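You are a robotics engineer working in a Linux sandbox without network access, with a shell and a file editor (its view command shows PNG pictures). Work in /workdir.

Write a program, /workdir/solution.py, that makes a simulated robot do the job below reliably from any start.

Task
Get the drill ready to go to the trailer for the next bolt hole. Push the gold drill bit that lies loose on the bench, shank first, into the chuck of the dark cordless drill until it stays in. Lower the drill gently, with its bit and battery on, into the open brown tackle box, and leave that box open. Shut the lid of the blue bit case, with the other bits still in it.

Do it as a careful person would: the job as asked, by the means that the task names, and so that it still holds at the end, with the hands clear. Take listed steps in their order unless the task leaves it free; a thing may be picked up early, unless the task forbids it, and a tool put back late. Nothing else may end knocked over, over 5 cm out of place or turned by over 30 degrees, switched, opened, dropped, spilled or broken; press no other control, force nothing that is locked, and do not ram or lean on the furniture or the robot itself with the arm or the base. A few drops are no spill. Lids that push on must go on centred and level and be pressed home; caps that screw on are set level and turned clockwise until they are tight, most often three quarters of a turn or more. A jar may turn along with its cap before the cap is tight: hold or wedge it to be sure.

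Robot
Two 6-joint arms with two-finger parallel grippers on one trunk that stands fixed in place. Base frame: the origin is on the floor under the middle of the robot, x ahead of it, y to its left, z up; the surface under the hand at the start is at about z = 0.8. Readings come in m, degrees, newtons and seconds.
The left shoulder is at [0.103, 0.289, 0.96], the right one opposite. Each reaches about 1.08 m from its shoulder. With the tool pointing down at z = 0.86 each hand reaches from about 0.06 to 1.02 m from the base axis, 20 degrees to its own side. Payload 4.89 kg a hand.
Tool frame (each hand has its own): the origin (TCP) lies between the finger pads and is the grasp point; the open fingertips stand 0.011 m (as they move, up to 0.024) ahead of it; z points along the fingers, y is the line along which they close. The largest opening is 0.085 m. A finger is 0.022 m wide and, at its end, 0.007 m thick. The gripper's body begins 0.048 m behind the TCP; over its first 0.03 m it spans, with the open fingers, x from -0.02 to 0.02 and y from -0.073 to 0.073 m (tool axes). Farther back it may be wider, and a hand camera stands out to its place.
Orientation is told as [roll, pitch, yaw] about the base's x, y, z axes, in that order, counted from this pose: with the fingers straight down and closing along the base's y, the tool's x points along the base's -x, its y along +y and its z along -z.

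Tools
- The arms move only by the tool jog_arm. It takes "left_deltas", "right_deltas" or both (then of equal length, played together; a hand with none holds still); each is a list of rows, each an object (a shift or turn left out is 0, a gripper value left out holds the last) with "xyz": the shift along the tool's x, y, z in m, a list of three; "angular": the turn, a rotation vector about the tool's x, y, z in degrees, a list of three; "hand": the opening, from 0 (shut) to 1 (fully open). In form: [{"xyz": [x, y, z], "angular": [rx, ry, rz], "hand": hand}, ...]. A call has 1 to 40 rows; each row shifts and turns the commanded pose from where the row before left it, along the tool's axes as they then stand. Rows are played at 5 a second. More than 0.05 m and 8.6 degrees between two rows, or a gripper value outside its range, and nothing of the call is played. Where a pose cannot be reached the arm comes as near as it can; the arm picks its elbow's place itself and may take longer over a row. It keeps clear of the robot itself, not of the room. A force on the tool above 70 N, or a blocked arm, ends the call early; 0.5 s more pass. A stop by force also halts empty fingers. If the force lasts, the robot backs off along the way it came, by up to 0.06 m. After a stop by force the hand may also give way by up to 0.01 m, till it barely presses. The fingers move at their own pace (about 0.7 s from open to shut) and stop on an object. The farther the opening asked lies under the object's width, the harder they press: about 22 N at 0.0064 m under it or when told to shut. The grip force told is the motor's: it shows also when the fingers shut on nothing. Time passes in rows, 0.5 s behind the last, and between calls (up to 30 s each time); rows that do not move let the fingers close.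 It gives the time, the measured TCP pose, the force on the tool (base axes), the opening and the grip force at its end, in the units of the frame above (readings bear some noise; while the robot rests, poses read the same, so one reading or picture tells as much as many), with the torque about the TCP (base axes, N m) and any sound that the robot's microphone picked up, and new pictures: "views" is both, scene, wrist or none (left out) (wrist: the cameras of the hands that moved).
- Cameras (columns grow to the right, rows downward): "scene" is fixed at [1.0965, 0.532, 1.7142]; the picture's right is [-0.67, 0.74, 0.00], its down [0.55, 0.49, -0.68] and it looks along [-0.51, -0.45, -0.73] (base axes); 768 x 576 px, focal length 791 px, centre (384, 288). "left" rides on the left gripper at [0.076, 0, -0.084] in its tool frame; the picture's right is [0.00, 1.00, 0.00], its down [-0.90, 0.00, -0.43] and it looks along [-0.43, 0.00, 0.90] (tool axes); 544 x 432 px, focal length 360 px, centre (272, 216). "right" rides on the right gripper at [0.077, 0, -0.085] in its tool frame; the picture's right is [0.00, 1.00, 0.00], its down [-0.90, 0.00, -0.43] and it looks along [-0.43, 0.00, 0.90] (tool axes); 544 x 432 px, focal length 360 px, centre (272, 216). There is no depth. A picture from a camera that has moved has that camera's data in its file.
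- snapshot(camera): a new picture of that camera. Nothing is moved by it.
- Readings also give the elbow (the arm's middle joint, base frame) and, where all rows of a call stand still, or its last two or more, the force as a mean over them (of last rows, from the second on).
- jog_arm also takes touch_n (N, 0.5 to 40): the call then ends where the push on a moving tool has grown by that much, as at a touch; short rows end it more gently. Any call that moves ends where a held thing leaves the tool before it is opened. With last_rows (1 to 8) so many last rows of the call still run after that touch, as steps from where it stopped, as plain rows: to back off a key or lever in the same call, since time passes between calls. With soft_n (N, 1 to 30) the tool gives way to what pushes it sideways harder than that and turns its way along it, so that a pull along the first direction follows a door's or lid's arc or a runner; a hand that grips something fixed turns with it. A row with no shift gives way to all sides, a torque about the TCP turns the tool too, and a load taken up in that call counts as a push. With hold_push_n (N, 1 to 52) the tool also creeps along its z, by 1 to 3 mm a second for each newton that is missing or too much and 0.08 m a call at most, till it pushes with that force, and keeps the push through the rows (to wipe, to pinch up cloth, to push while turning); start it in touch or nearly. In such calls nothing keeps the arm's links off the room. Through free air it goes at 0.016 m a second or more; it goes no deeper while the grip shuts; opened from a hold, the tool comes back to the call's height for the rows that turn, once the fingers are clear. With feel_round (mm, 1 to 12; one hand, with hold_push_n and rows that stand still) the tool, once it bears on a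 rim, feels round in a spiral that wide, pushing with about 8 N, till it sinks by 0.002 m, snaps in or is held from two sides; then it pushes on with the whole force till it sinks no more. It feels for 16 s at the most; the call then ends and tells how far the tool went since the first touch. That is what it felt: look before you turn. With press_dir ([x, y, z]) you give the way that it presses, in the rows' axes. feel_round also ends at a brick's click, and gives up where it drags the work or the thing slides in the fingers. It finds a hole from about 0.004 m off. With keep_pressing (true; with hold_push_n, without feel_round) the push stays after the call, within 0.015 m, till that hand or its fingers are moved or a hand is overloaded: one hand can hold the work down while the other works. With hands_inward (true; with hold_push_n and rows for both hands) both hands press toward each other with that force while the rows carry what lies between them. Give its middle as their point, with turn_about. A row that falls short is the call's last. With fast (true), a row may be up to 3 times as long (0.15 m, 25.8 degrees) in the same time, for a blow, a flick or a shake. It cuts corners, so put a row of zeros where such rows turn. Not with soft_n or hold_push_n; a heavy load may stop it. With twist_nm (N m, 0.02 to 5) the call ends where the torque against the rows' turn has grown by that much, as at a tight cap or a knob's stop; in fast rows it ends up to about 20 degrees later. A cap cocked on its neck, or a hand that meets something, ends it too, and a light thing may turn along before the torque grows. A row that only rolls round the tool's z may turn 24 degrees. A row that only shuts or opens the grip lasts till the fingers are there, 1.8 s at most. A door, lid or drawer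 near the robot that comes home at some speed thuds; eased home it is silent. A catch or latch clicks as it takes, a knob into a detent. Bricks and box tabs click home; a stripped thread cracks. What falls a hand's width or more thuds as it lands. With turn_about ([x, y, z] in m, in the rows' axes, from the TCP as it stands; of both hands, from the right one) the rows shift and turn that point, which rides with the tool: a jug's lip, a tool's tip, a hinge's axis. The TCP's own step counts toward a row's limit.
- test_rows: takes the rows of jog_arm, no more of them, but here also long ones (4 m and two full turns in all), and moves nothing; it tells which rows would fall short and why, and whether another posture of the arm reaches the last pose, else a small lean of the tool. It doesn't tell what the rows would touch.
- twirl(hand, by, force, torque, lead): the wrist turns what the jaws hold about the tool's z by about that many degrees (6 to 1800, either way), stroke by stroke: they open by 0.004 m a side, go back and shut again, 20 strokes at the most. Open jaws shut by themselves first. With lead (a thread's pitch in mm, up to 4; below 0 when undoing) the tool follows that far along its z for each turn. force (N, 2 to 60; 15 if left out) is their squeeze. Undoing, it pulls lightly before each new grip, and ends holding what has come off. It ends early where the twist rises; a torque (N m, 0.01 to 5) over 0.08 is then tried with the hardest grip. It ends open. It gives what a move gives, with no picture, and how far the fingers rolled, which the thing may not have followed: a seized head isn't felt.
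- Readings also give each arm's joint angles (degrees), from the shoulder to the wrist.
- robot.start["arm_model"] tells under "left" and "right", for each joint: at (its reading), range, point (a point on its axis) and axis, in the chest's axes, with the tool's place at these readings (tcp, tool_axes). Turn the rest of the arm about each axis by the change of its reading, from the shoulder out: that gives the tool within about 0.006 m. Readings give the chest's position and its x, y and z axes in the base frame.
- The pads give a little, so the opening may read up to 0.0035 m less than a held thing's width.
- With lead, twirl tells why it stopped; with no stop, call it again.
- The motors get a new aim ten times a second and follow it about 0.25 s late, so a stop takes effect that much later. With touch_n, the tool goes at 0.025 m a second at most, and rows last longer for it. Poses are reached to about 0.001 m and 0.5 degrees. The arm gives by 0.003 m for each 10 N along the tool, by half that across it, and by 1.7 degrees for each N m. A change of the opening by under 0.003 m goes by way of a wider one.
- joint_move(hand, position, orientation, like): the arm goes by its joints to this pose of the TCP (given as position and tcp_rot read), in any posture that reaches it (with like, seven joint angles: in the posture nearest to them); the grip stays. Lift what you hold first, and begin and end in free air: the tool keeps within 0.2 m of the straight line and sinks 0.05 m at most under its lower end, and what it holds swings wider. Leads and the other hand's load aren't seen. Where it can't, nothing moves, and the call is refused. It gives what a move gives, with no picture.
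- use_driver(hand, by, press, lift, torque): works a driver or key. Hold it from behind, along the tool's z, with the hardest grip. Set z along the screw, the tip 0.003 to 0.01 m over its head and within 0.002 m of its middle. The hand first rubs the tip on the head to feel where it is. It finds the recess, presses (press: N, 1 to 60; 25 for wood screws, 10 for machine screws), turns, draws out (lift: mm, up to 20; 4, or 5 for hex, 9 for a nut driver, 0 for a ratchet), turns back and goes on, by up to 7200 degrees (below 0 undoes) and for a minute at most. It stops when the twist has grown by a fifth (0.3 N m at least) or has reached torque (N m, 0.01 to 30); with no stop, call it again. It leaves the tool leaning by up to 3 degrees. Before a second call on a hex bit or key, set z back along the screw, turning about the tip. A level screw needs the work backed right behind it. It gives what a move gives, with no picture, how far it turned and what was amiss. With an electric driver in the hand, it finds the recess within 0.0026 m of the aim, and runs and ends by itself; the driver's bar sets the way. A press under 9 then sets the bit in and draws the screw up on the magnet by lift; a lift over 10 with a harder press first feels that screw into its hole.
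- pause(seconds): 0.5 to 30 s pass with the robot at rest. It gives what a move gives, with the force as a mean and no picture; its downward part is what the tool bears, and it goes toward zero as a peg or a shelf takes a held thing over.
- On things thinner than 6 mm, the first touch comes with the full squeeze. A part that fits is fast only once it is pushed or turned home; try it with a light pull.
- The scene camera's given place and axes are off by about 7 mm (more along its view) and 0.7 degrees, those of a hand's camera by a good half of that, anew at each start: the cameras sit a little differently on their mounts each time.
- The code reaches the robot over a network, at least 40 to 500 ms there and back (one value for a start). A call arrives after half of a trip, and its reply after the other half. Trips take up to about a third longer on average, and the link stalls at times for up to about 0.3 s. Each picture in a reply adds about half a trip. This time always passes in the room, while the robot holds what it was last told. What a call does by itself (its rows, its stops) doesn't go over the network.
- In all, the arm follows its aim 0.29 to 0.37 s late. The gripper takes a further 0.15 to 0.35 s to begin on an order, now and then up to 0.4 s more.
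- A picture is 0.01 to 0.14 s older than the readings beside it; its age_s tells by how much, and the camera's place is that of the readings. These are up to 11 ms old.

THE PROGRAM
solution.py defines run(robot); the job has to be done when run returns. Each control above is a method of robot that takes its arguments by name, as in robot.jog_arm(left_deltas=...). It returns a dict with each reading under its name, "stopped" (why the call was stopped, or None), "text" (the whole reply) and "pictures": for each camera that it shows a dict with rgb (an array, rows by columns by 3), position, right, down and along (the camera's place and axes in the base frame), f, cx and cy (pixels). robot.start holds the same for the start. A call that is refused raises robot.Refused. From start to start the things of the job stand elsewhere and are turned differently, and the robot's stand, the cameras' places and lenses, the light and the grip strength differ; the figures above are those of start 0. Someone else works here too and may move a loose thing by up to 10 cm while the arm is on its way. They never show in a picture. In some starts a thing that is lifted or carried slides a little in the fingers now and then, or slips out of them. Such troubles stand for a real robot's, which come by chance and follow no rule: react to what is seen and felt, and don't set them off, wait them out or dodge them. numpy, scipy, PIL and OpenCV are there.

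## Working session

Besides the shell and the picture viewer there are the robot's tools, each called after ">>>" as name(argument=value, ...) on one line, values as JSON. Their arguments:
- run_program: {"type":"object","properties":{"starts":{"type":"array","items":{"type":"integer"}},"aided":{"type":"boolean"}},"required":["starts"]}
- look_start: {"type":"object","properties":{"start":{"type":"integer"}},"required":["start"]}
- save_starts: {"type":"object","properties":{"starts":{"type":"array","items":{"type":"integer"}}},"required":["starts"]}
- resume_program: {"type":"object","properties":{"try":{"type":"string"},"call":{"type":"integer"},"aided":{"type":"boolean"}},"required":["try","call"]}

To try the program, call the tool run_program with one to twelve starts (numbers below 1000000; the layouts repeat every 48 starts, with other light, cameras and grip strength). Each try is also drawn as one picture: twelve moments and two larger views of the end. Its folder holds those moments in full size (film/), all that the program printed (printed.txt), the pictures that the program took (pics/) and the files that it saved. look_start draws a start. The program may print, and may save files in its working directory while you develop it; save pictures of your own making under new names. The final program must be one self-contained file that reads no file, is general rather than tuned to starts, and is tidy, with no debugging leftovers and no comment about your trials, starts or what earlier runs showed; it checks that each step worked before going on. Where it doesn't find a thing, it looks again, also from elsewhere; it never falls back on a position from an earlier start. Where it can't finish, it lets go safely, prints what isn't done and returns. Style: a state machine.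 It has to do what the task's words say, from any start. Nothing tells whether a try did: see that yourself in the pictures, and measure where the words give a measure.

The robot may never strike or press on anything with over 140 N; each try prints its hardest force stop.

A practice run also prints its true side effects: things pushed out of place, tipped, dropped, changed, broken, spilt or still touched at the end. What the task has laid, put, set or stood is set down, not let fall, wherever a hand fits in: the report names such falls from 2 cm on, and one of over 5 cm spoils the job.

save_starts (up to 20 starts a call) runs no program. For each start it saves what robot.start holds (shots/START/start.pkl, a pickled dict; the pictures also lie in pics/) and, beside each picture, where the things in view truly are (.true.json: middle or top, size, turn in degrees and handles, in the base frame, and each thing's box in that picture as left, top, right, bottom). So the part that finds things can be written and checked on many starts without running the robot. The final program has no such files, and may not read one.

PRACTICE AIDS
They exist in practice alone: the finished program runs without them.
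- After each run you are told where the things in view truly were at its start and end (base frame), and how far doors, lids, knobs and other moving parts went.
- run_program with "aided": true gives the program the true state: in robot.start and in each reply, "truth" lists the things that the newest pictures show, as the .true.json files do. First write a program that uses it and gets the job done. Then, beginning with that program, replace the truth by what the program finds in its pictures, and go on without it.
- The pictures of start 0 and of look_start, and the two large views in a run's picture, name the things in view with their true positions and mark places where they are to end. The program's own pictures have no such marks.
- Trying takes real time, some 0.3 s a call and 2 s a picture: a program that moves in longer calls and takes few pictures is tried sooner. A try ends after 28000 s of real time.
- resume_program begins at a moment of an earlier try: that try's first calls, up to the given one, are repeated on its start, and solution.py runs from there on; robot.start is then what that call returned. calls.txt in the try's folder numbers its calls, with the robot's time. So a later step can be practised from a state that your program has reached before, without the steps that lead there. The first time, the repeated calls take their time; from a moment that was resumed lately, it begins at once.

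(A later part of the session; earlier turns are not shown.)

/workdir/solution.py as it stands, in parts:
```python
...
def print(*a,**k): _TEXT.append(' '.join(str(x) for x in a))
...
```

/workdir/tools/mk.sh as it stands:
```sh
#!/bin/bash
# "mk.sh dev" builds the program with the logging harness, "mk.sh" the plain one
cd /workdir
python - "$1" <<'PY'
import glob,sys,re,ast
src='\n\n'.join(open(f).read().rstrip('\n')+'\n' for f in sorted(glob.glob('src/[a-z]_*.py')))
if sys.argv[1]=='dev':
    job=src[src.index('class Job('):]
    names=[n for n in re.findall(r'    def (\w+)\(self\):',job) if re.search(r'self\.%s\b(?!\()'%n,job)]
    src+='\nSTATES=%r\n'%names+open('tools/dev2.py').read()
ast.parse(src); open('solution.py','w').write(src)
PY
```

```bash
cd /workdir && cat src/f_views.py src/g_find.py
```

```text
# ======================================================================================
# Pictures: their geometry, and what each pixel's colour says about the surface it shows.
# ======================================================================================

SURFACES = ("floor", "bench", "box", "case", "drill", "wood")
# For each surface: log of green, of red over green and of blue over green, then their spreads.
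TINTS = np.array([(5.18, 0.032, -0.063, 0.22, 0.018, 0.022),
                  (4.76, 0.076, -0.124, 0.21, 0.026, 0.036),
                  (4.41, 0.128, -0.118, 0.23, 0.020, 0.031),
                  (4.57, -0.170, 0.010, 0.26, 0.070, 0.060),
                  (4.40, 0.001, -0.006, 0.30, 0.023, 0.038),
                  (4.81, 0.157, -0.336, 0.33, 0.013, 0.034)], np.float32)
BLACK_LEVEL = np.array([-11.9, -15.6, -2.0], np.float32)


def tints(rgb, blur):
    logs = np.log(np.maximum(cv2.GaussianBlur(rgb.astype(np.float32), (0, 0), blur) - BLACK_LEVEL, 12))
    return np.stack([logs[..., 1], logs[..., 0] - logs[..., 1], logs[..., 2] - logs[..., 1]], axis=-1)


def likelihoods(tint):
    """How well a tint suits each surface, along a new first axis."""
    return np.stack([(1 + (tint - row[:3]) ** 2 @ (0.25 / row[3:] ** 2)) ** -3.5 / row[3:].prod() for row in TINTS])


def colour_cast(views):
    """The shift of tint under which the views of one camera suit the surfaces best."""
    seen = np.vstack([view.tint[::12, ::12][view.hidden[::12, ::12] == 0] for view in views])
    best = np.zeros(3, np.float32)
    for step in (0.018, 0.004):
        casts = [best + step * np.float32([0, a, b]) for a, b in itertools.product(range(-4, 5), repeat=2)]
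        best = max(casts, key=lambda cast: np.log(likelihoods(seen - cast).sum(axis=0) + 20).sum())
    return best


def grey(rgb, blur):
    return cv2.GaussianBlur(rgb.astype(np.float32).mean(axis=2), (0, 0), blur) + 10


def sample(image, pixels):
    return map_coordinates(image, [pixels[..., 1], pixels[..., 0]], order=1, mode="nearest")


def peak_of(values, steps):
    """For each row of values, the step at the middle of its highest peak."""
    weights = np.maximum(values - 0.6 * values.max(axis=1, keepdims=True), 0) + 1e-9
    weights *= np.abs(steps - steps[values.argmax(axis=1), None]) < 3
    return weights @ steps / weights.sum(axis=1)


def corners(solid):
    frame, half, _ = solid
    return apply(frame, list(itertools.product(*[(-h, h) for h in half])))


def finger_hulls(tool, opening):
    half, tip = opening / 2, fingertip(opening)
    rim = ((half - 0.002, tip), (half + 0.012, tip), (half - 0.002, -0.07), (half + 0.04, -0.05))
    return [apply(tool, [(x, side * y, z) for x in (-0.013, 0.0125) for y, z in rim]) for side in (-1, 1)]


def arm_hulls(hand, tool, opening):
    return finger_hulls(tool, opening) + [corners(solid) for solid in arm_blocks(hand, tool)[:-1]]


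class Camera:
    """How a hand's camera sits on its tool, and its colour cast."""

    def __init__(self):
        self.mount, self.cast = CAMERA_MOUNT, np.zeros(3, np.float32)


class View:
    """A hand camera's picture. `hidden` marks where the robot itself is in the way."""

    def __init__(self, camera, picture, opening, in_the_way):
        self.camera, self.rgb = camera, np.asarray(picture["rgb"], np.uint8)
        axes = np.column_stack([picture[key] for key in ("right", "down", "along")])
        self.tool = pose(picture["position"], Rotation.from_matrix(axes).as_matrix()) @ inverse(CAMERA_MOUNT)
        self.focal, self.middle = picture["f"], np.array([picture["cx"], picture["cy"]]) - 0.5
        self.size = np.array(self.rgb.shape[1::-1])
        self.tint = tints(self.rgb, 1.0)
        self.robot_hulls = finger_hulls(self.tool, opening) + in_the_way

    @property
    def frame(self):
        return self.tool @ self.camera.mount

    def hidden(self):
        return self.mask(self.robot_hulls)

    def shares(self):
        """For each surface, how likely each pixel is to show it."""
        likely = likelihoods(self.tint - self.camera.cast)
        likely[0] += 1
        tint = tints(self.rgb, 0.6) - self.camera.cast
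        golden = np.clip((0.25 * tint[..., 0] - tint[..., 2] - 1.28) / 0.3, 0, 1)
        return dict(zip(SURFACES, likely / likely.sum(axis=0)), bit=golden)

    def project(self, points):
        """The pixels of points; those behind the camera land far outside the picture."""
        seen = apply(inverse(self.frame), points)
        return self.middle + self.focal * seen[..., :2] / np.maximum(seen[..., 2:], 1e-5)

    def shows(self, pixels, border=2):
        return np.all((pixels >= border) & (pixels <= self.size - 1 - border), axis=-1)

    def rays(self, pixels):
        flat = (np.asarray(pixels, float) - self.middle) / self.focal
        return unit(np.concatenate([flat, np.ones_like(flat[..., :1])], axis=-1) @ self.frame[:3, :3].T)

    def on_level(self, pixels, z):
        """Where the rays of pixels meet the level plane at a height."""
        rays, origin = self.rays(pixels), self.frame[:3, 3]
        return origin + rays * (z - origin[2]) / np.minimum(rays[..., 2:], -1e-3)

    def mask(self, hulls, shrink=1):
        """The pixels that hulls cover, in the picture shrunk by a factor."""
        mask, back = np.zeros(self.size[::-1] // shrink, np.uint8), inverse(self.frame)
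        for hull in hulls:
            seen = apply(back, hull)
            ahead, behind = seen[seen[:, 2] > 0.02], seen[seen[:, 2] <= 0.02]
            if len(ahead):
                share = (ahead[:, None, 2:] - 0.02) / (ahead[:, None, 2:] - behind[:, 2:])
                seen = np.vstack([ahead, (ahead[:, None] + share * (behind - ahead[:, None])).reshape(-1, 3)])
                pixels = (self.middle + 0.5 + self.focal * seen[:, :2] / seen[:, 2:]) / shrink - 0.5
                cv2.fillConvexPoly(mask, cv2.convexHull(np.round(pixels * 8).astype(np.int32)), 1, shift=3)
        return mask

    def from_above(self, images, corner, cell, size):
        """Images of this view laid onto the level plane through a corner, and the warp that does so."""
        plan = np.column_stack([(cell, 0, 0, 0), (0, cell, 0, 0), (*corner, 1)])
        lens = np.column_stack([self.focal * EX, self.focal * EY, (*self.middle, 1), np.zeros(3)])
        warp = lens @ inverse(self.frame) @ plan
        return [cv2.warpPerspective(image, warp, size, flags=cv2.WARP_INVERSE_MAP + cv2.INTER_LINEAR)
                for image in images], warp

    def descent(self):
        """For each pixel, the sine of the angle at which its ray goes down."""
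        return -self.rays(np.indices(self.size).T)[..., 2].astype(np.float32)


# ======================================================================================
# Calibration of the hand cameras.
# ======================================================================================

MOUNT_ERROR = np.array([0.003, 0.003, 0.005, 0.35, 0.35, 0.35])
STRIP_X, STRIP_Y, STRIP_Z, STRIP_ASIDE = 0.011, (0.0435, 0.04855), (-0.0262, 0.0075), -0.0007


class Calibration:
    """Finds how the cameras truly sit: from the bright strips on the open fingers, and from the
    pattern of the bench top as seen from several sides."""

    def __init__(self, cameras):
        self.cameras, self.values = list(cameras), np.zeros(12)
        self.strips, self.patterns, self.matches = [], [], []

    def add_fingers(self, views):
        """Takes in one camera's views with fully open fingers: blended, they keep the fingers and blur the rest."""
        view, image = views[0], np.mean([np.log(grey(view.rgb, 0.8)) for view in views], axis=0)
        (inner, outer), (near, far) = STRIP_Y, STRIP_Z
        edges = ([(inner, z, -1, 0) for z in np.linspace(near + 0.003, far - 0.002, 10)]
                 + [(outer, z, 1, 0) for z in np.linspace(near + 0.003, far - 0.009, 8)]
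                 + [(y, near, 0, -1) for y in np.linspace(inner + 0.0015, outer - 0.0015, 5)])
        points = apply(view.tool, [(STRIP_X, side * y + STRIP_ASIDE, z) for side in (-1, 1) for y, z, _, _ in edges])
        outward = np.array([(0, side * y, z) for side in (-1, 1) for _, _, y, z in edges]) @ view.tool[:3, :3].T
        along = np.cross(outward, view.tool[:3, 0])
        shifts = np.array(list(itertools.product(np.arange(-0.015, 0.0151, 0.001), repeat=3)))[:, None]
        inside, outside = (sample(image, view.project(points + k * outward + shifts)) for k in (-0.0012, 0.0012))
        contrast = np.minimum(inside - outside, 0.6).mean(axis=1)
        if contrast.max() > 0.25:
            spots = points + shifts[contrast.argmax()]
            pixels = view.project(spots)
            normals = unit(view.project(spots + 1e-4 * along) - pixels)[:, ::-1] * (1, -1)
            normals *= np.sign(np.sum(normals * (view.project(spots + 1e-4 * outward) - pixels), axis=1))[:, None]
            steps = np.arange(-6.5, 6.6, 0.25)
            profiles = sample(np.exp(image), pixels[:, None] + steps[:, None] * normals[:, None])
            pixels += peak_of(profiles[:, :-4] - profiles[:, 4:], steps[2:-2])[:, None] * normals
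            self.strips.append((view, points, along, pixels))

    def add_bench(self, view, bare):
        """Takes in a view, with a mask of where it shows the bare bench top."""
        (flat, valid), warp = view.from_above([np.log(grey(view.rgb, 0.6)), bare & (view.descent > 0.62)],
                                              (0.15, -0.55, BENCH_Z), 0.0015, (700, 740))
        pattern = cv2.GaussianBlur(flat, (0, 0), 1.3) - cv2.GaussianBlur(flat, (0, 0), 4)
        valid = cv2.erode(valid, np.ones((27, 27), np.uint8), borderValue=0)
        for earlier, other, also, other_warp in self.patterns[:10]:
            cells = self.same_spots(pattern, other, valid & also)
            if len(cells):
                self.matches.append((view, cv2.perspectiveTransform(cells[:, :1], warp)[:, 0],
                                     earlier, cv2.perspectiveTransform(cells[:, 1:], other_warp)[:, 0]))
        self.patterns.append((view, pattern, valid, warp))

    @staticmethod
    def same_spots(one, other, valid):
        """Pairs of cells that show the same spot in two patterns."""
        spots = cv2.goodFeaturesToTrack(one, 40, 0.02, 14, mask=valid, blockSize=15) if valid.any() else None
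        pairs = []
        for x, y in [] if spots is None else spots[:, 0].astype(int):
            likeness = cv2.matchTemplate(cv2.getRectSubPix(other, (45, 45), (int(x), int(y))),
                                         one[y - 12:y + 13, x - 12:x + 13], cv2.TM_CCOEFF_NORMED)
            _, best, _, (u, v) = cv2.minMaxLoc(likeness)
            if best > 0.75 and 0 < u < 20 and 0 < v < 20:
                near = likeness[v - 1:v + 2, u - 1:u + 2].astype(float)
                slope = np.array([near[1, 2] - near[1, 0], near[2, 1] - near[0, 1]]) / 2
                cross = (near[2, 2] + near[0, 0] - near[0, 2] - near[2, 0]) / 4
                bend = -np.array([[near[1, 2] + near[1, 0] - 2 * best, cross],
                                  [cross, near[2, 1] + near[0, 1] - 2 * best]])
                if np.linalg.eigvalsh(bend)[0] > 0.015:
                    pairs.append([(x, y), (x + u - 10, y + v - 10) + np.linalg.solve(bend, slope)])
        return np.array(pairs, float)

    def misfits(self, values):
        for camera, own in zip(self.cameras, values.reshape(2, 6) * MOUNT_ERROR):
            camera.mount = CAMERA_MOUNT @ nudge(own)
        misfits = [0.7 * values]
        for view, points, along, pixels in self.strips:
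            expected = view.project(points)
            way, off = unit(view.project(points + 1e-4 * along) - expected), pixels - expected
            misfits.append((off[:, 0] * way[:, 1] - off[:, 1] * way[:, 0]) / 0.3)
        for one, pixels, other, others in self.matches:
            apart = one.on_level(pixels, BENCH_Z) - other.on_level(others, BENCH_Z)
            misfits.append(apart[:, :2].ravel() / (0.0003 * np.sqrt(4 + len(apart))))
        return np.concatenate(misfits)

    def solve(self):
        self.values = least_squares(self.misfits, self.values, loss="soft_l1", max_nfev=25).x
        self.misfits(self.values)


# ======================================================================================
# Finding things: a coarse search by colour among voxels, then a fit of outlines to edges.
# ======================================================================================

WORK_CORNER, WORK_SIZE = np.array([0.10, -0.60]), np.array([1.15, 1.25])
PLACE_STEPS = np.array([0.001, 0.001, 0.3, 0.5])


@dataclass(frozen=True)
class Thing:
    """A thing on the bench. `place` is (x, y, yaw), and for the case also its lid's angle;
    `rest` tells how it lies; `support` is the share of its outline that was seen."""

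    kind: str
    place: tuple
    rest: int = 0
    support: float = 0.0

    @property
    def frame(self):
        return placed(self.place[:3]) @ RESTS.get(self.kind, [np.eye(4)])[self.rest]

    @property
    def hulls(self):
        own = case_hulls(self.place[3]) if self.kind == "case" else HULLS[self.kind]
        frame = self.frame
        return [apply(frame, hull) for hull in own]

    @property
    def blocks(self):
        return moved(case_blocks(self.place[3]) if self.kind == "case" else BLOCKS[self.kind], self.frame)


RESTS = {"drill": DRILL_RESTS, "bit": BIT_RESTS}
HULLS = {"wood": BOARD_HULLS, "box": BOX_HULLS, "drill": DRILL_HULLS, "bit": [BIT_HULL]}
BLOCKS = {"wood": BENCH_BLOCKS, "box": BOX_BLOCKS, "drill": DRILL_BLOCKS + [DRILL_HANDLE], "bit": [BIT_BLOCK]}
FORMS = {"wood": [Thing("wood", (0, 0, 0))], "box": [Thing("box", (0, 0, 0))],
         "case": [Thing("case", (0, 0, 0, angle)) for angle in (112, 60, 0)],
         "drill": [Thing("drill", (0, 0, 0), rest) for rest in range(len(DRILL_RESTS))]}


def depth_in(hulls, points):
    """About how far points lie inside the union of hulls; below zero outside."""
    planes = [ConvexHull(hull).equations for hull in hulls]
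    return np.max([-(points @ p[:, :3].T + p[:, 3]).max(axis=-1) for p in planes], axis=0)


def evidence(view, kind):
    """For each pixel, how much its colour speaks for and against a thing. Other things, which
    may stand in front of it, count for little."""
    shares, shown = view.shares, 1 - view.hidden
    bare = shares["floor"] + shares["bench"]
    return shares[kind] * shown, (bare + 0.3 * (1 - bare - shares[kind])) * shown


def working_end(wood, cell, size):
    """The cells of the floor plan that lie on the end of the bench where the work is done."""
    cells = np.pad(WORK_CORNER + cell * np.indices(size).T, ((0, 0), (0, 0), (0, 1)))
    return np.all(np.abs(apply(inverse(wood.frame), cells)[..., :2] - (0.25, -0.45)) < (0.40, 0.45), axis=-1)


def candidates(kind, views, wood, cell=0.01):
    """The places, best first, where a thing's shape is best filled with its colour in all views;
    once the bench is known, only those on its working end."""
    size = tuple(np.round(WORK_SIZE / cell).astype(int).tolist())
    top = max(hull[:, 2].max() for hull in FORMS[kind][0].hulls)
    levels = BENCH_Z + 0.01 + (top - BENCH_Z) * np.array([0, 0.1, 0.22, 0.36, 0.55, 0.8])
    volume = np.zeros((len(levels), 2) + size[::-1], np.float32)
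    for view in views:
        images = [cv2.GaussianBlur(image * (view.descent > 0.1), (0, 0), 2) for image in evidence(view, kind)]
        for layer, z in zip(volume, levels):
            if view.frame[2, 3] > z + 0.03:
                layer += view.from_above(images, (*WORK_CORNER, z), cell, size)[0]
    volume = (volume[:, 0] + 0.03) / (volume[:, 0] + 2 * volume[:, 1] + 0.3)
    volume *= 1 if wood is None else working_end(wood, cell, size)
    found = []
    for form in FORMS[kind]:
        reach = int(min(0.5, max(np.linalg.norm(hull[:, :2], axis=1).max() for hull in form.hulls)) / cell) + 5
        x, y = np.meshgrid(*[cell * np.arange(-reach, reach + 1)] * 2)
        depth = np.array([depth_in(form.hulls, np.dstack([x, y, np.full_like(x, z)])) for z in levels])
        within = np.hypot(x, y) < cell * reach
        inside, around = within & (depth > -0.005), within & (depth < -0.012) & (depth > -0.04)
        kernels = (inside / inside.sum() - around / around.sum()).astype(np.float32)
        for yaw in np.arange(-180, 180, 7.5) if wood else np.arange(-90, 90, 3.0):
            spin = cv2.getRotationMatrix2D((reach, reach), -yaw, 1)
            scores = sum(cv2.filter2D(layer, -1, cv2.warpAffine(kernel, spin, x.shape), borderType=cv2.BORDER_CONSTANT)
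                         for layer, kernel in zip(volume, kernels) if kernel.any())
            _, score, _, at = cv2.minMaxLoc(scores)
            found.append((score, replace(form, place=(*WORK_CORNER + cell * np.array(at), yaw, *form.place[3:]))))
    distinct = []
    for _, thing in sorted(found, key=lambda pair: -pair[0]):
        if not any(thing.rest == other.rest and thing.place[3:] == other.place[3:]
                   and np.all(np.less(gap(thing.frame, other.frame), (0.08, 25))) for other in distinct):
            distinct.append(thing)
    return distinct


def on_edges(points, ends, shares):
    """The spots that lie given shares of the way between pairs of numbered points."""
    return points[ends[:, 0]] * (1 - shares) + points[ends[:, 1]] * shares


def outline(view, hulls, others, spacing=5):
    """Even points on the visible outline of hulls: for each, the two corners that it lies between
    (numbered through all hulls), its share of the way, and its outward normal in the picture."""
    points = np.vstack(hulls)
    pixels, ahead = view.project(points), apply(inverse(view.frame), points)[:, 2] > 0.03
    ends, shares, first = [np.zeros((0, 2), int)], [np.zeros(0)], 0
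    for hull in hulls:
        own = first + np.nonzero(ahead[first:first + len(hull)])[0]
        ring = own[cv2.convexHull(pixels[own].astype(np.float32), returnPoints=False)[:, 0]] if len(own) > 2 else []
        for a, b in zip(ring, np.roll(ring, -1)):
            count = min(200, int(np.linalg.norm(pixels[a] - pixels[b]) / spacing + 0.6))
            ends.append(np.tile((a, b), (count, 1)))
            shares.append((np.arange(count) + 0.5) / max(count, 1))
        first += len(hull)
    ends, shares = np.vstack(ends), np.concatenate(shares)[:, None]
    spots = on_edges(points, ends, shares)
    at = view.project(spots)
    normals = unit(pixels[ends[:, 1]] - pixels[ends[:, 0]])[:, ::-1] * (1, -1)
    keep = view.shows(at, 5) & (sample(view.mask(hulls), at + 2.5 * normals) == 0)
    keep &= sample(cv2.dilate(view.hidden, np.ones((7, 7), np.uint8)), at) == 0
    keep[keep] = ~blocked(view.frame[:3, 3], spots[keep], others)
    return ends[keep], shares[keep], at[keep], normals[keep]


def blocked(eye, points, hulls):
    """Whether a hull stands between the eye and each point."""
    out = np.zeros(len(points), bool)
    for hull in hulls:
        planes = ConvexHull(hull).equations
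        height, rate = planes[:, :3] @ eye + planes[:, 3], (points - eye) @ planes[:, :3].T + 1e-12
        enters = np.where(rate < 0, -height / rate, 0).max(axis=1, initial=0)
        out |= enters < np.where(rate > 0, -height / rate, 0.98).min(axis=1, initial=0.98)
    return out


def edges(view, share, pixels, normals, reach):
    """Along each normal, how far off a sharp edge with more of a surface inside than outside lies,
    and how plain it is, from 0 to 1."""
    steps = np.arange(-reach - 3, reach + 3.1, 0.5)
    spots = pixels[:, None] + steps[:, None] * normals[:, None]
    tint = np.stack([sample(view.tint[..., k], spots) for k in range(3)], axis=-1) * (1, 3, 3)
    sharp = np.linalg.norm(tint[:, 7:-5] - tint[:, 5:-7], axis=-1)
    own = sample(share, spots)
    drop = (own[:, :-12] + own[:, 2:-10] - own[:, 10:-2] - own[:, 12:]) / 2
    strength = sharp * np.maximum(drop + 0.1 * own[:, :-12], 0)
    nearness = 1 - 0.5 * (steps[6:-6] / reach) ** 2
    return peak_of(strength * nearness, steps[6:-6]), np.minimum(strength.max(axis=1) / 0.03, 1)


def fit_outline(hulls_of, values, views, share_of, others=(), reaches=(14, 8, 4, 3), firmness=0.02):
    """Moves hulls, which `hulls_of` gives for values of about a millimetre's effect each, until
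    their outline lies on the edges in the views. Gives the values and the share that lies on edges."""
    values, first = np.array(values, float), np.array(values, float)
    for reach in reaches:
        marks = []
        for view in views:
            ends, shares, pixels, normals = outline(view, hulls_of(values), others)
            off, plain = edges(view, share_of(view), pixels, normals, reach)
            marks.append((view, ends, shares, pixels + off[:, None] * normals, normals, plain))

        def offsets(trial):
            points = np.vstack(hulls_of(trial))
            return np.concatenate([np.sum((view.project(on_edges(points, ends, shares)) - found) * normals, axis=1)
                                   for view, ends, shares, found, normals, _ in marks])

        off, plain = offsets(values), np.concatenate([mark[-1] for mark in marks])
        if len(off) < 12:
            return values, 0.0
        slopes = np.column_stack([offsets(values + step) - off for step in np.eye(len(values))])
        change = np.zeros(len(values))
        for scale in np.linspace(reach, 0.25 * reach, 6):
            weighed = slopes.T * plain / (1 + ((off + slopes @ change) / scale) ** 2) ** 2
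            change = -np.linalg.solve(weighed @ slopes + firmness * np.eye(len(values)),
                                      weighed @ off + firmness * (values - first))
        values = values + change
    return values, float(np.mean(plain * (np.abs(off + slopes @ change) < 2)))


def refined(thing, views, others, **options):
    """A thing with its place fitted to the views; `others` are hulls that may hide it."""
    steps = PLACE_STEPS[:len(thing.place)]
    values, support = fit_outline(lambda v: replace(thing, place=tuple(v * steps)).hulls, thing.place / steps,
                                  views, lambda view: view.shares[thing.kind], others, **options)
    return replace(thing, place=tuple(values * steps), support=support)


def find(kind, views, wood=None, others=(), hints=()):
    """The place of a thing whose outline best holds its colour and lies on edges in the views."""
    balances = [cv2.resize(np.subtract(*evidence(view, kind)), None, fx=0.25, fy=0.25, interpolation=cv2.INTER_AREA)
                for view in views]

    def filling(thing):
        hulls = thing.hulls
        return sum(balance[view.mask(hulls, 4) > 0].sum() for view, balance in zip(views, balances))

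    def best_filled(thing):
        best = (filling(thing), thing)
        for step in ((0.04, 0.04, 12), (0.02, 0.02, 6), (0.01, 0.01, 3)):
            moves = np.vstack([np.diag(step), -np.diag(step)])
            moves[:, :2] = moves[:, :2] @ placed(thing.place[:3])[:2, :2].T
            for _ in range(12):
                near = [replace(thing, place=(*(best[1].place[:3] + move), *thing.place[3:])) for move in moves]
                better = max([best] + [(filling(other), other) for other in near], key=lambda pair: pair[0])
                if better is best:
                    break
                best = better
        return best[1]

    rough = candidates(kind, views, wood)[:4]
    if kind in ("box", "wood"):
        rough = [best_filled(thing) for thing in rough]
    if kind == "box":
        x, y, yaw = max(rough, key=filling).place
        rough += [best_filled(Thing(kind, (x, y, yaw + quarter))) for quarter in (90, 180, 270)]
    options = [refined(thing, views, others) for thing in sorted(rough, key=filling)[-4:]] + list(hints)
    return max(options, key=lambda thing: thing.support * max(filling(thing), 1))


def bare_bench(view, wood, hulls):
    """The pixels that show the bench top itself."""
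    covered = cv2.dilate(view.mask(hulls + wood.hulls) | view.hidden, np.ones((7, 7), np.uint8))
    return view.mask([apply(wood.frame, BENCH_TOP)]) & (1 - covered)


def find_bit(views, wood, others, cell=0.002):
    """The place on the bench that looks most like a golden bar, and how much it stands out."""
    size = tuple(np.round(WORK_SIZE / cell).astype(int).tolist())
    corner = (*WORK_CORNER, BENCH_Z + BIT_RADIUS)
    total, weight = np.zeros((2,) + size[::-1], np.float32)
    for view in views:
        bare = (bare_bench(view, wood, others) * view.descent ** 3).astype(np.float32)
        (golden, valid), _ = view.from_above([view.shares["bit"], bare], corner, cell, size)
        around = cv2.GaussianBlur(golden * valid, (0, 0), 6) / (cv2.GaussianBlur(valid, (0, 0), 6) + 1e-6)
        valid /= (view.frame[2, 3] - BENCH_Z) ** 2
        total += (golden - around) * valid
        weight += valid
    golden = total / (weight + 0.05) * working_end(wood, cell, size)
    x, y = np.meshgrid(*[cell * np.arange(-46, 47)] * 2)
    found = []
    for yaw in range(0, 180, 4):
        along, across = np.abs(apply(turn(EZ, -yaw), np.dstack([x, y, 0 * x]))).transpose(2, 0, 1)[:2]
        bar = np.clip((BIT_RADIUS - across) / cell + 0.5, 0, 1)
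        inside, beyond = bar * (along < BIT_LENGTH / 2), bar * (along > BIT_LENGTH / 2 + 0.004) * (along < 0.09)
        beside = (along < BIT_LENGTH / 2) * (across > 0.007) * (across < 0.013)
        kernel = inside / inside.sum() - 0.6 * beside / beside.sum() - 0.4 * beyond / beyond.sum()
        _, score, _, at = cv2.minMaxLoc(cv2.filter2D(golden, -1, kernel.astype(np.float32)))
        found.append((score, (*WORK_CORNER + cell * np.array(at), yaw)))
    score, place = max(found)
    return Thing("bit", place), score


def fluting(view, bit, start, end):
    """How much the brightness changes along a stretch of the bit: much on its flutes, little on its shank."""
    axis = apply(bit, np.linspace(start, end, 40)[:, None] * EZ)
    across = unit(np.cross(bit[:3, 2], axis[0] - view.frame[:3, 3]))
    pixels = view.project(axis + np.linspace(-0.6, 0.6, 5)[:, None, None] * BIT_RADIUS * across)
    seen = np.log(sample(grey(view.rgb, 0.5), pixels))
    return np.abs(seen[:, 4:] - seen[:, :-4]).mean()


def shank_first(bit, views, others):
    """The bit, turned end for end if its flutes are seen where its shank should be."""
    lead = 0.0
    for sign, stretch in ((1, (0.078, 0.110)), (-1, (0.006, 0.038))):
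        spots = apply(bit.frame, np.outer(np.linspace(*stretch, 5), EZ))
        seen = [fluting(view, bit.frame, *stretch) for view in views if in_sight(view, spots, others).all()]
        lead += sign * (np.mean(seen) if seen else 0.1)
    return bit if lead >= 0 else replace(bit, place=tuple(np.add(bit.place, (0, 0, 180))))


def in_sight(view, points, others):
    pixels = view.project(points)
    return view.shows(pixels) & (sample(view.hidden, pixels) == 0) & ~blocked(view.frame[:3, 3], points, others)


def bit_sign(drill, view, others):
    """How much yellower a view is where a bit would stand out of the chuck than on both sides of
    that line; zero if the view does not show it from the side."""
    spots = apply(drill, np.outer(np.linspace(0.015, 0.085, 16), EZ))
    across = np.cross(unit(spots[8] - view.frame[:3, 3]), drill[:3, 2])
    spots = spots[in_sight(view, spots, others)]
    if len(spots) < 8 or np.linalg.norm(across) < 0.3:
        return 0.0
    lines = spots + np.linspace(-0.02, 0.02, 41)[:, None, None] * unit(across)
    blue = sample(view.tint[..., 2], view.project(lines))
    return np.median(np.minimum(blue[:-18], blue[18:]) - blue[9:-9], axis=1).max()


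def hole_in(view, chuck):
    """Where in the plane of the chuck's mouth a view shows its black hole, and how plainly."""
    steps = np.arange(-24, 25) * 0.0005
    middles = np.array(list(itertools.product(steps, steps, [0.001])))
    image = np.log(grey(view.rgb, 0.6))
    disc, ring = (sample(image, view.project(apply(chuck, middles[:, None] + spindle((0, inner), (0, outer)))))
                  for inner, outer in ((0.0015, 0.0035), (0.0063, 0.008)))
    ring = np.minimum(ring, np.median(ring, axis=1, keepdims=True))
    contrast = ring.mean(axis=1) - ring.std(axis=1) / 2 - disc.mean(axis=1)
    return apply(chuck, middles[contrast.argmax()]), contrast.max()


def centred_on_hole(chuck, views):
    """The chuck's pose, shifted to where the lines of sight to its hole meet; None if no view shows it."""
    axis = chuck[:3, 2]
    weight, pull = 0.05 * np.eye(3) + 0.5 * np.outer(axis, axis), np.zeros(3)
    for view in views:
        hole, contrast = hole_in(view, chuck)
        ray = unit(hole - view.frame[:3, 3])
        if contrast > 0.25 and ray @ axis < -0.35:
            across = np.eye(3) - np.outer(ray, ray)
            weight, pull = weight + across, pull + across @ (hole - chuck[:3, 3])
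    return pose(np.linalg.solve(weight, pull)) @ chuck if pull.any() else None
```

```bash
cd /workdir && grep -n -B4 -A6 "TRUE MOVE" runs/047_start96273/log.txt | cut -c1-200; grep "stop:" runs/047_start144035/log.txt | cut -c1-120; grep -n "t=" runs/047_start144035/log.txt | tr '\n' ' '
```

```text
54-      box [-1.4  -1.21] 0.0 | case [-3.49 -0.2 ] lid 112.2/112.0 | drill0 [0.7 2.1 0.9] [0.5 0.3 0.1] | sup 0.57 0.71 0.94 0.82 cpu 1
55-[288] t=690 set_drill_down
56-   [293] stop: stopped in row 15 (right hand): the force on the tool changed by as much as was asked; the commanded pose now 
57-   [305] stop: stopped in row 5 (right hand): the force on the tool changed by as much as was asked; the commanded pose now l
58:   [305] TRUE MOVE black cordless drill [ 1. -3.  0.] -39.0 -37.0
59:   [305] TRUE MOVE large drill bit [-5.  1.  0.] -17.0 -15.0
60-      box [-1.4  -1.21] 0.0 | case [-3.49 -0.2 ] lid 112.2/112.0 | drill0 [-3.7  5.7 -6.2] [ 0.2 -0.6 -1.3] | sup 0.57 0.71 0.94 0.00 cpu 0
61-[309] t=751 survey
62-      # sign True 0 [0.   0.   0.   0.   0.   0.   0.25 0.  ]
63-      box [-2.5  -1.07] 0.5 | case [-3.52 -0.18] lid 112.2/112.0 | drill0 [ 0.4  0.3 -4.3] [ 0.2 -0.1 -0. ] | sup 0.57 0.71 0.94 0.79 cpu 5
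64-[352] t=848 decide
65-      box [-2.5  -1.07] 0.5 | case [-3.52 -0.18] lid 112.2/112.0 | drill0 [ 0.4  0.3 -4.3] [ 0.2 -0.1 -0. ] | sup 0.57 0.71 0.94 0.79 cpu 0
   [78] stop: stopped in row 11 (right hand): the force on the tool changed by as much as was asked; the commanded pose 
   [85] stop: stopped in row 5 (right hand): the force on the tool changed by as much as was asked; the commanded pose n
   [92] stop: stopped in row 7 (right hand): the force on the tool changed by as much as was asked; the commanded pose n
   [99] stop: stopped in row 7 (right hand): the force on the tool changed by as much as was asked; the commanded pose n
   [105] stop: stopped in row 7 (right hand): the force on the tool changed by as much as was asked; the commanded pose 
   [112] stop: stopped in row 7 (right hand): the force on the tool changed by as much as was asked; the commanded pose 
   [206] stop: stopped in row 15 (left hand): the force on the tool changed by as much as was asked; the commanded pose 
   [290] stop: stopped in row 10 (left hand): the force on the tool changed by as much as was asked; the commanded pose 
1:[0] t=0 get_ready 3:[4] t=7 survey 5:[32] t=57 decide 7:[33] t=80 pick_bit 9:[54] t=119 present_bit 11:[63] t=134 insert_bit 28:[130] t=249 press_bit 32:[134] t=254 try_bit 34:[142] t=270 survey 37:[172] t=327 decide 39:[174] t=331 take_drill 41:[192] t=367 carry_drill 43:[201] t=390 set_drill_down 46:[224] t=450 survey 49:[274] t=555 decide 51:[274] t=555 shut_case 54:[293] t=607 survey 58:[342] t=706 decide 
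```

```bash
cd /workdir && sed -n 1,34p runs/047_start144035/log.txt | cut -c1-220; for f in runs/047*/log.txt runs/040*/log.txt; do echo -n "$(grep -c 'push 4.5' $f) "; done
```

```text
[0] t=0 get_ready
       cpu 0
[4] t=7 survey
      box [-0.3  -2.82] -0.1 | case [-0.28  0.32] lid 112.6/112.0 | drill0 [-0.3  2.1 -0.7] [ 0.3 -0.2 -0. ] | bit [ 1.56 -0.87 -0.5 ] | sup 0.67 0.79 0.95 0.87 1.00 cpu 23
[32] t=57 decide
      box [-0.3  -2.82] -0.1 | case [-0.28  0.32] lid 112.6/112.0 | drill0 [-0.3  2.1 -0.7] [ 0.3 -0.2 -0. ] | bit [ 1.56 -0.87 -0.5 ] | sup 0.67 0.79 0.95 0.87 1.00 cpu 3
[33] t=80 pick_bit
      box [-0.3  -2.82] -0.1 | case [-0.28  0.32] lid 112.6/112.0 | drill0 [-0.3  2.1 -0.7] [ 0.3 -0.2 -0. ] | bit [-0.28  1.61  0.36] | sup 0.67 0.79 0.95 0.87 0.77 cpu 1
[54] t=119 present_bit
      box [-0.3  -2.82] -0.1 | case [-0.28  0.32] lid 112.6/112.0 | drill0 [-0.3  2.1 -0.7] [ 0.3 -0.2 -0. ] | bit [1.99 2.61 2.18] | sup 0.67 0.79 0.95 0.87 0.77 cpu 1
[63] t=134 insert_bit
      # hole [ 1.18 -0.39  0.28] c 0.80 cos -0.67
      # hole [ 1.18 -0.39  0.28] c 0.80 cos -0.67
      # hole [-0.32  0.61  0.28] c 0.44 cos -0.74
   [78] stop: stopped in row 11 (right hand): the force on the tool changed by as much as was asked; the commanded pose now 
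      # push 4.5 steps 2 end [-0.26 -3.11  1.46] f [-0.18 -3.28  6.11] grip right 37.7
   [85] stop: stopped in row 5 (right hand): the force on the tool changed by as much as was asked; the commanded pose now l
      # push 4.5 steps 2 end [ 3.56 -0.65  3.15] f [-0.42  1.47  7.11] grip right 37.6
   [92] stop: stopped in row 7 (right hand): the force on the tool changed by as much as was asked; the commanded pose now l
      # push 4.5 steps 2 end [1.88 1.13 2.98] f [-0.18 -1.47  8.71] grip right 38.0
   [99] stop: stopped in row 7 (right hand): the force on the tool changed by as much as was asked; the commanded pose now l
      # push 4.5 steps 2 end [-1.51  2.52  3.  ] f [-0.38 -2.99  7.43] grip right 37.4
   [105] stop: stopped in row 7 (right hand): the force on the tool changed by as much as was asked; the commanded pose now l
      # push 4.5 steps 2 end [-2.08 -1.8   3.01] f [-0.    0.12  7.18] grip right 38.4
   [112] stop: stopped in row 7 (right hand): the force on the tool changed by as much as was asked; the commanded pose now l
      # push 4.5 steps 17 end [  0.49  -4.02 -18.07] f [-0.03 -0.73  4.69] grip right 37.6
      box [-0.3  -2.82] -0.1 | case [-0.28  0.32] lid 112.6/112.0 | drill0 [-0.3  2.1 -0.7] [ 0.3 -0.2 -0.3] | bit [2.35 2.05 1.49] | sup 0.67 0.79 0.95 0.87 0.77 cpu 2
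[130] t=249 press_bit
   [133] heard: snap
      # push 20 steps 3 end [  0.66  -4.16 -19.02] f [-1.08  0.51 11.98] grip right 37.6
      box [-0.3  -2.82] -0.1 | case [-0.28  0.32] lid 112.6/112.0 | drill0 [-1.1  1.5 -0.5] [ 0.3 -0.2 -0. ] | bit [2.17 2.72 1.61] | sup 0.67 0.79 0.95 0.87 0.77 cpu 0
[134] t=254 try_bit
      box [-0.3  -2.82] -0.1 | case [-0.28  0.32] lid 112.6/112.0 | drill0 [-1.7  2.2 -0.7] [ 0.3 -0.2  0.4] | sup 0.67 0.79 0.95 0.87 cpu 0
[142] t=270 survey
1 1 1 1 1 1 1 1 6 1 1 1 1 1 1 1 1 1 1 1 1 1 
```

```bash
cd /workdir && tools/mk.sh && wc -l solution.py && md5sum solution.py && cp solution.py tmp/final_v1.py && grep -nE "open\(|pickle|truth|import |print\(|TODO|debug|start[0-9]|\btr(y|ies|ial)\b.*#" solution.py; grep -n "#" solution.py | grep -v "====" | cut -c1-170; awk 'length>125' solution.py | wc -l
python - <<'E'
import ast,re
src=open('/workdir/solution.py').read(); t=ast.parse(src)
names=[n.name for n in ast.walk(t) if isinstance(n,(ast.FunctionDef,ast.ClassDef))]
names+=[x.id for n in t.body if isinstance(n,ast.Assign) for tg in n.targets for x in ast.walk(tg) if isinstance(x,ast.Name)]
names+=[(a.asname or a.name) for n in t.body if isinstance(n,(ast.Import,ast.ImportFrom)) for a in n.names]
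print('unused:',[n for n in names if len(re.findall(r'\b%s\b'%n,src))<2])
import numpy as np
r=np.random.default_rng(5); ks=r.permutation(48); print([int(48*r.integers(4000,20000)+k) for k in ks])
E
```

```text
2108 solution.py
438308a9afa30774eb8f3f0d37605a28  solution.py
16:import functools
17:import itertools
18:from dataclasses import dataclass, replace
20:import cv2
21:import numpy as np
22:from scipy.ndimage import binary_dilation, map_coordinates
23:from scipy.optimize import least_squares
24:from scipy.spatial import ConvexHull
25:from scipy.spatial.transform import Rotation
1767:                print(f"Setback: {trouble}")
2104:        print("Not done: " + "; ".join(undone) + "." if undone else "The job is done.")
28:# Geometry: poses are 4 x 4 matrices, lengths are in metres and angles in degrees.
135:# The arms: kinematics, and the spheres that stand for their links and hands.
141:# The joints' ranges; the wrist's swing toward its own forearm ends sooner than the other way.
151:# For each link: the two points of `forward` that it joins, its radius and its number of spheres.
230:# The things of the job: their sizes and shapes, each in its own frame. Blocks stand for them
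231:# in planning; hulls (the corners of convex parts) stand for them in pictures.
257:# The bench's frame lies at the inner foot of its backboard's free end; x runs along that board.
258:# Its blocks are the top, the backboard and the steel post.
265:# The box's frame lies under its middle; x points to its hinge.
266:# Its blocks are the four walls, and the open lid with its tab and its handle.
279:# The case's frame lies under the middle of its hinge; x points to its front.
297:# The drill's frame lies in the chuck's mouth: z points out of the chuck, y away from the battery.
327:# The ways in which the drill can lie: on its back with the chuck up, on either side, or on its battery.
333:# The bit's frame lies in the end of its shank; z points to its tip.
339:# The loose bit lies on the bench, or in the box if it has fallen there.
344:# Planning: clearance among cuboids, and paths through joint space.
499:# The robot's controls, in terms of poses.
601:# Pictures: their geometry, and what each pixel's colour says about the surface it shows.
605:# For each surface: log of green, of red over green and of blue over green, then their spreads.
746:# Calibration of the hand cameras.
835:# Finding things: a coarse search by colour among voxels, then a fit of outlines to edges.
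1150:# Grasps and places: the ways to do each step, and which of them has the most room.
1462:# Looking and getting about: keeps the scene up to date and moves the arms through it.
1467:# Places to look from, as (x, y, z, yaw, pitch) of the left hand; each further round takes the next ones.
1737:# The job as a state machine: each state is a method that returns the next one.
1743:GIVE = 0.0002  # about how far the arm yields to a newton
1746:LEANING_TIP = np.array([0, -0.004, BIT_LENGTH - CHUCK_DEPTH + 0.001])  # of a bit that is loose in the chuck
1748:DEEPER = pose(0.005 * EZ)  # a bit that stands free is taken farther from the fingertips than one that lies
1774:    # ---- Getting the picture and deciding ----
1856:    # ---- The bit ----
2018:    # ---- The drill ----
2062:    # ---- The case ----
2092:    # ---- The end ----
0
unused: []
[348102, 597485, 441596, 418521, 811174, 309660, 435055, 283218, 306464, 407825, 728450, 637083, 536471, 322217, 805619, 806236, 372911, 237873, 437598, 304135, 806330, 591018, 581467, 415124, 580907, 935005, 373411, 781910, 203170, 432984, 908713, 861156, 257907, 839432, 840903, 540117, 474529, 944944, 922413, 712094, 498724, 353429, 911199, 398410, 619104, 710149, 376462, 434056]
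```

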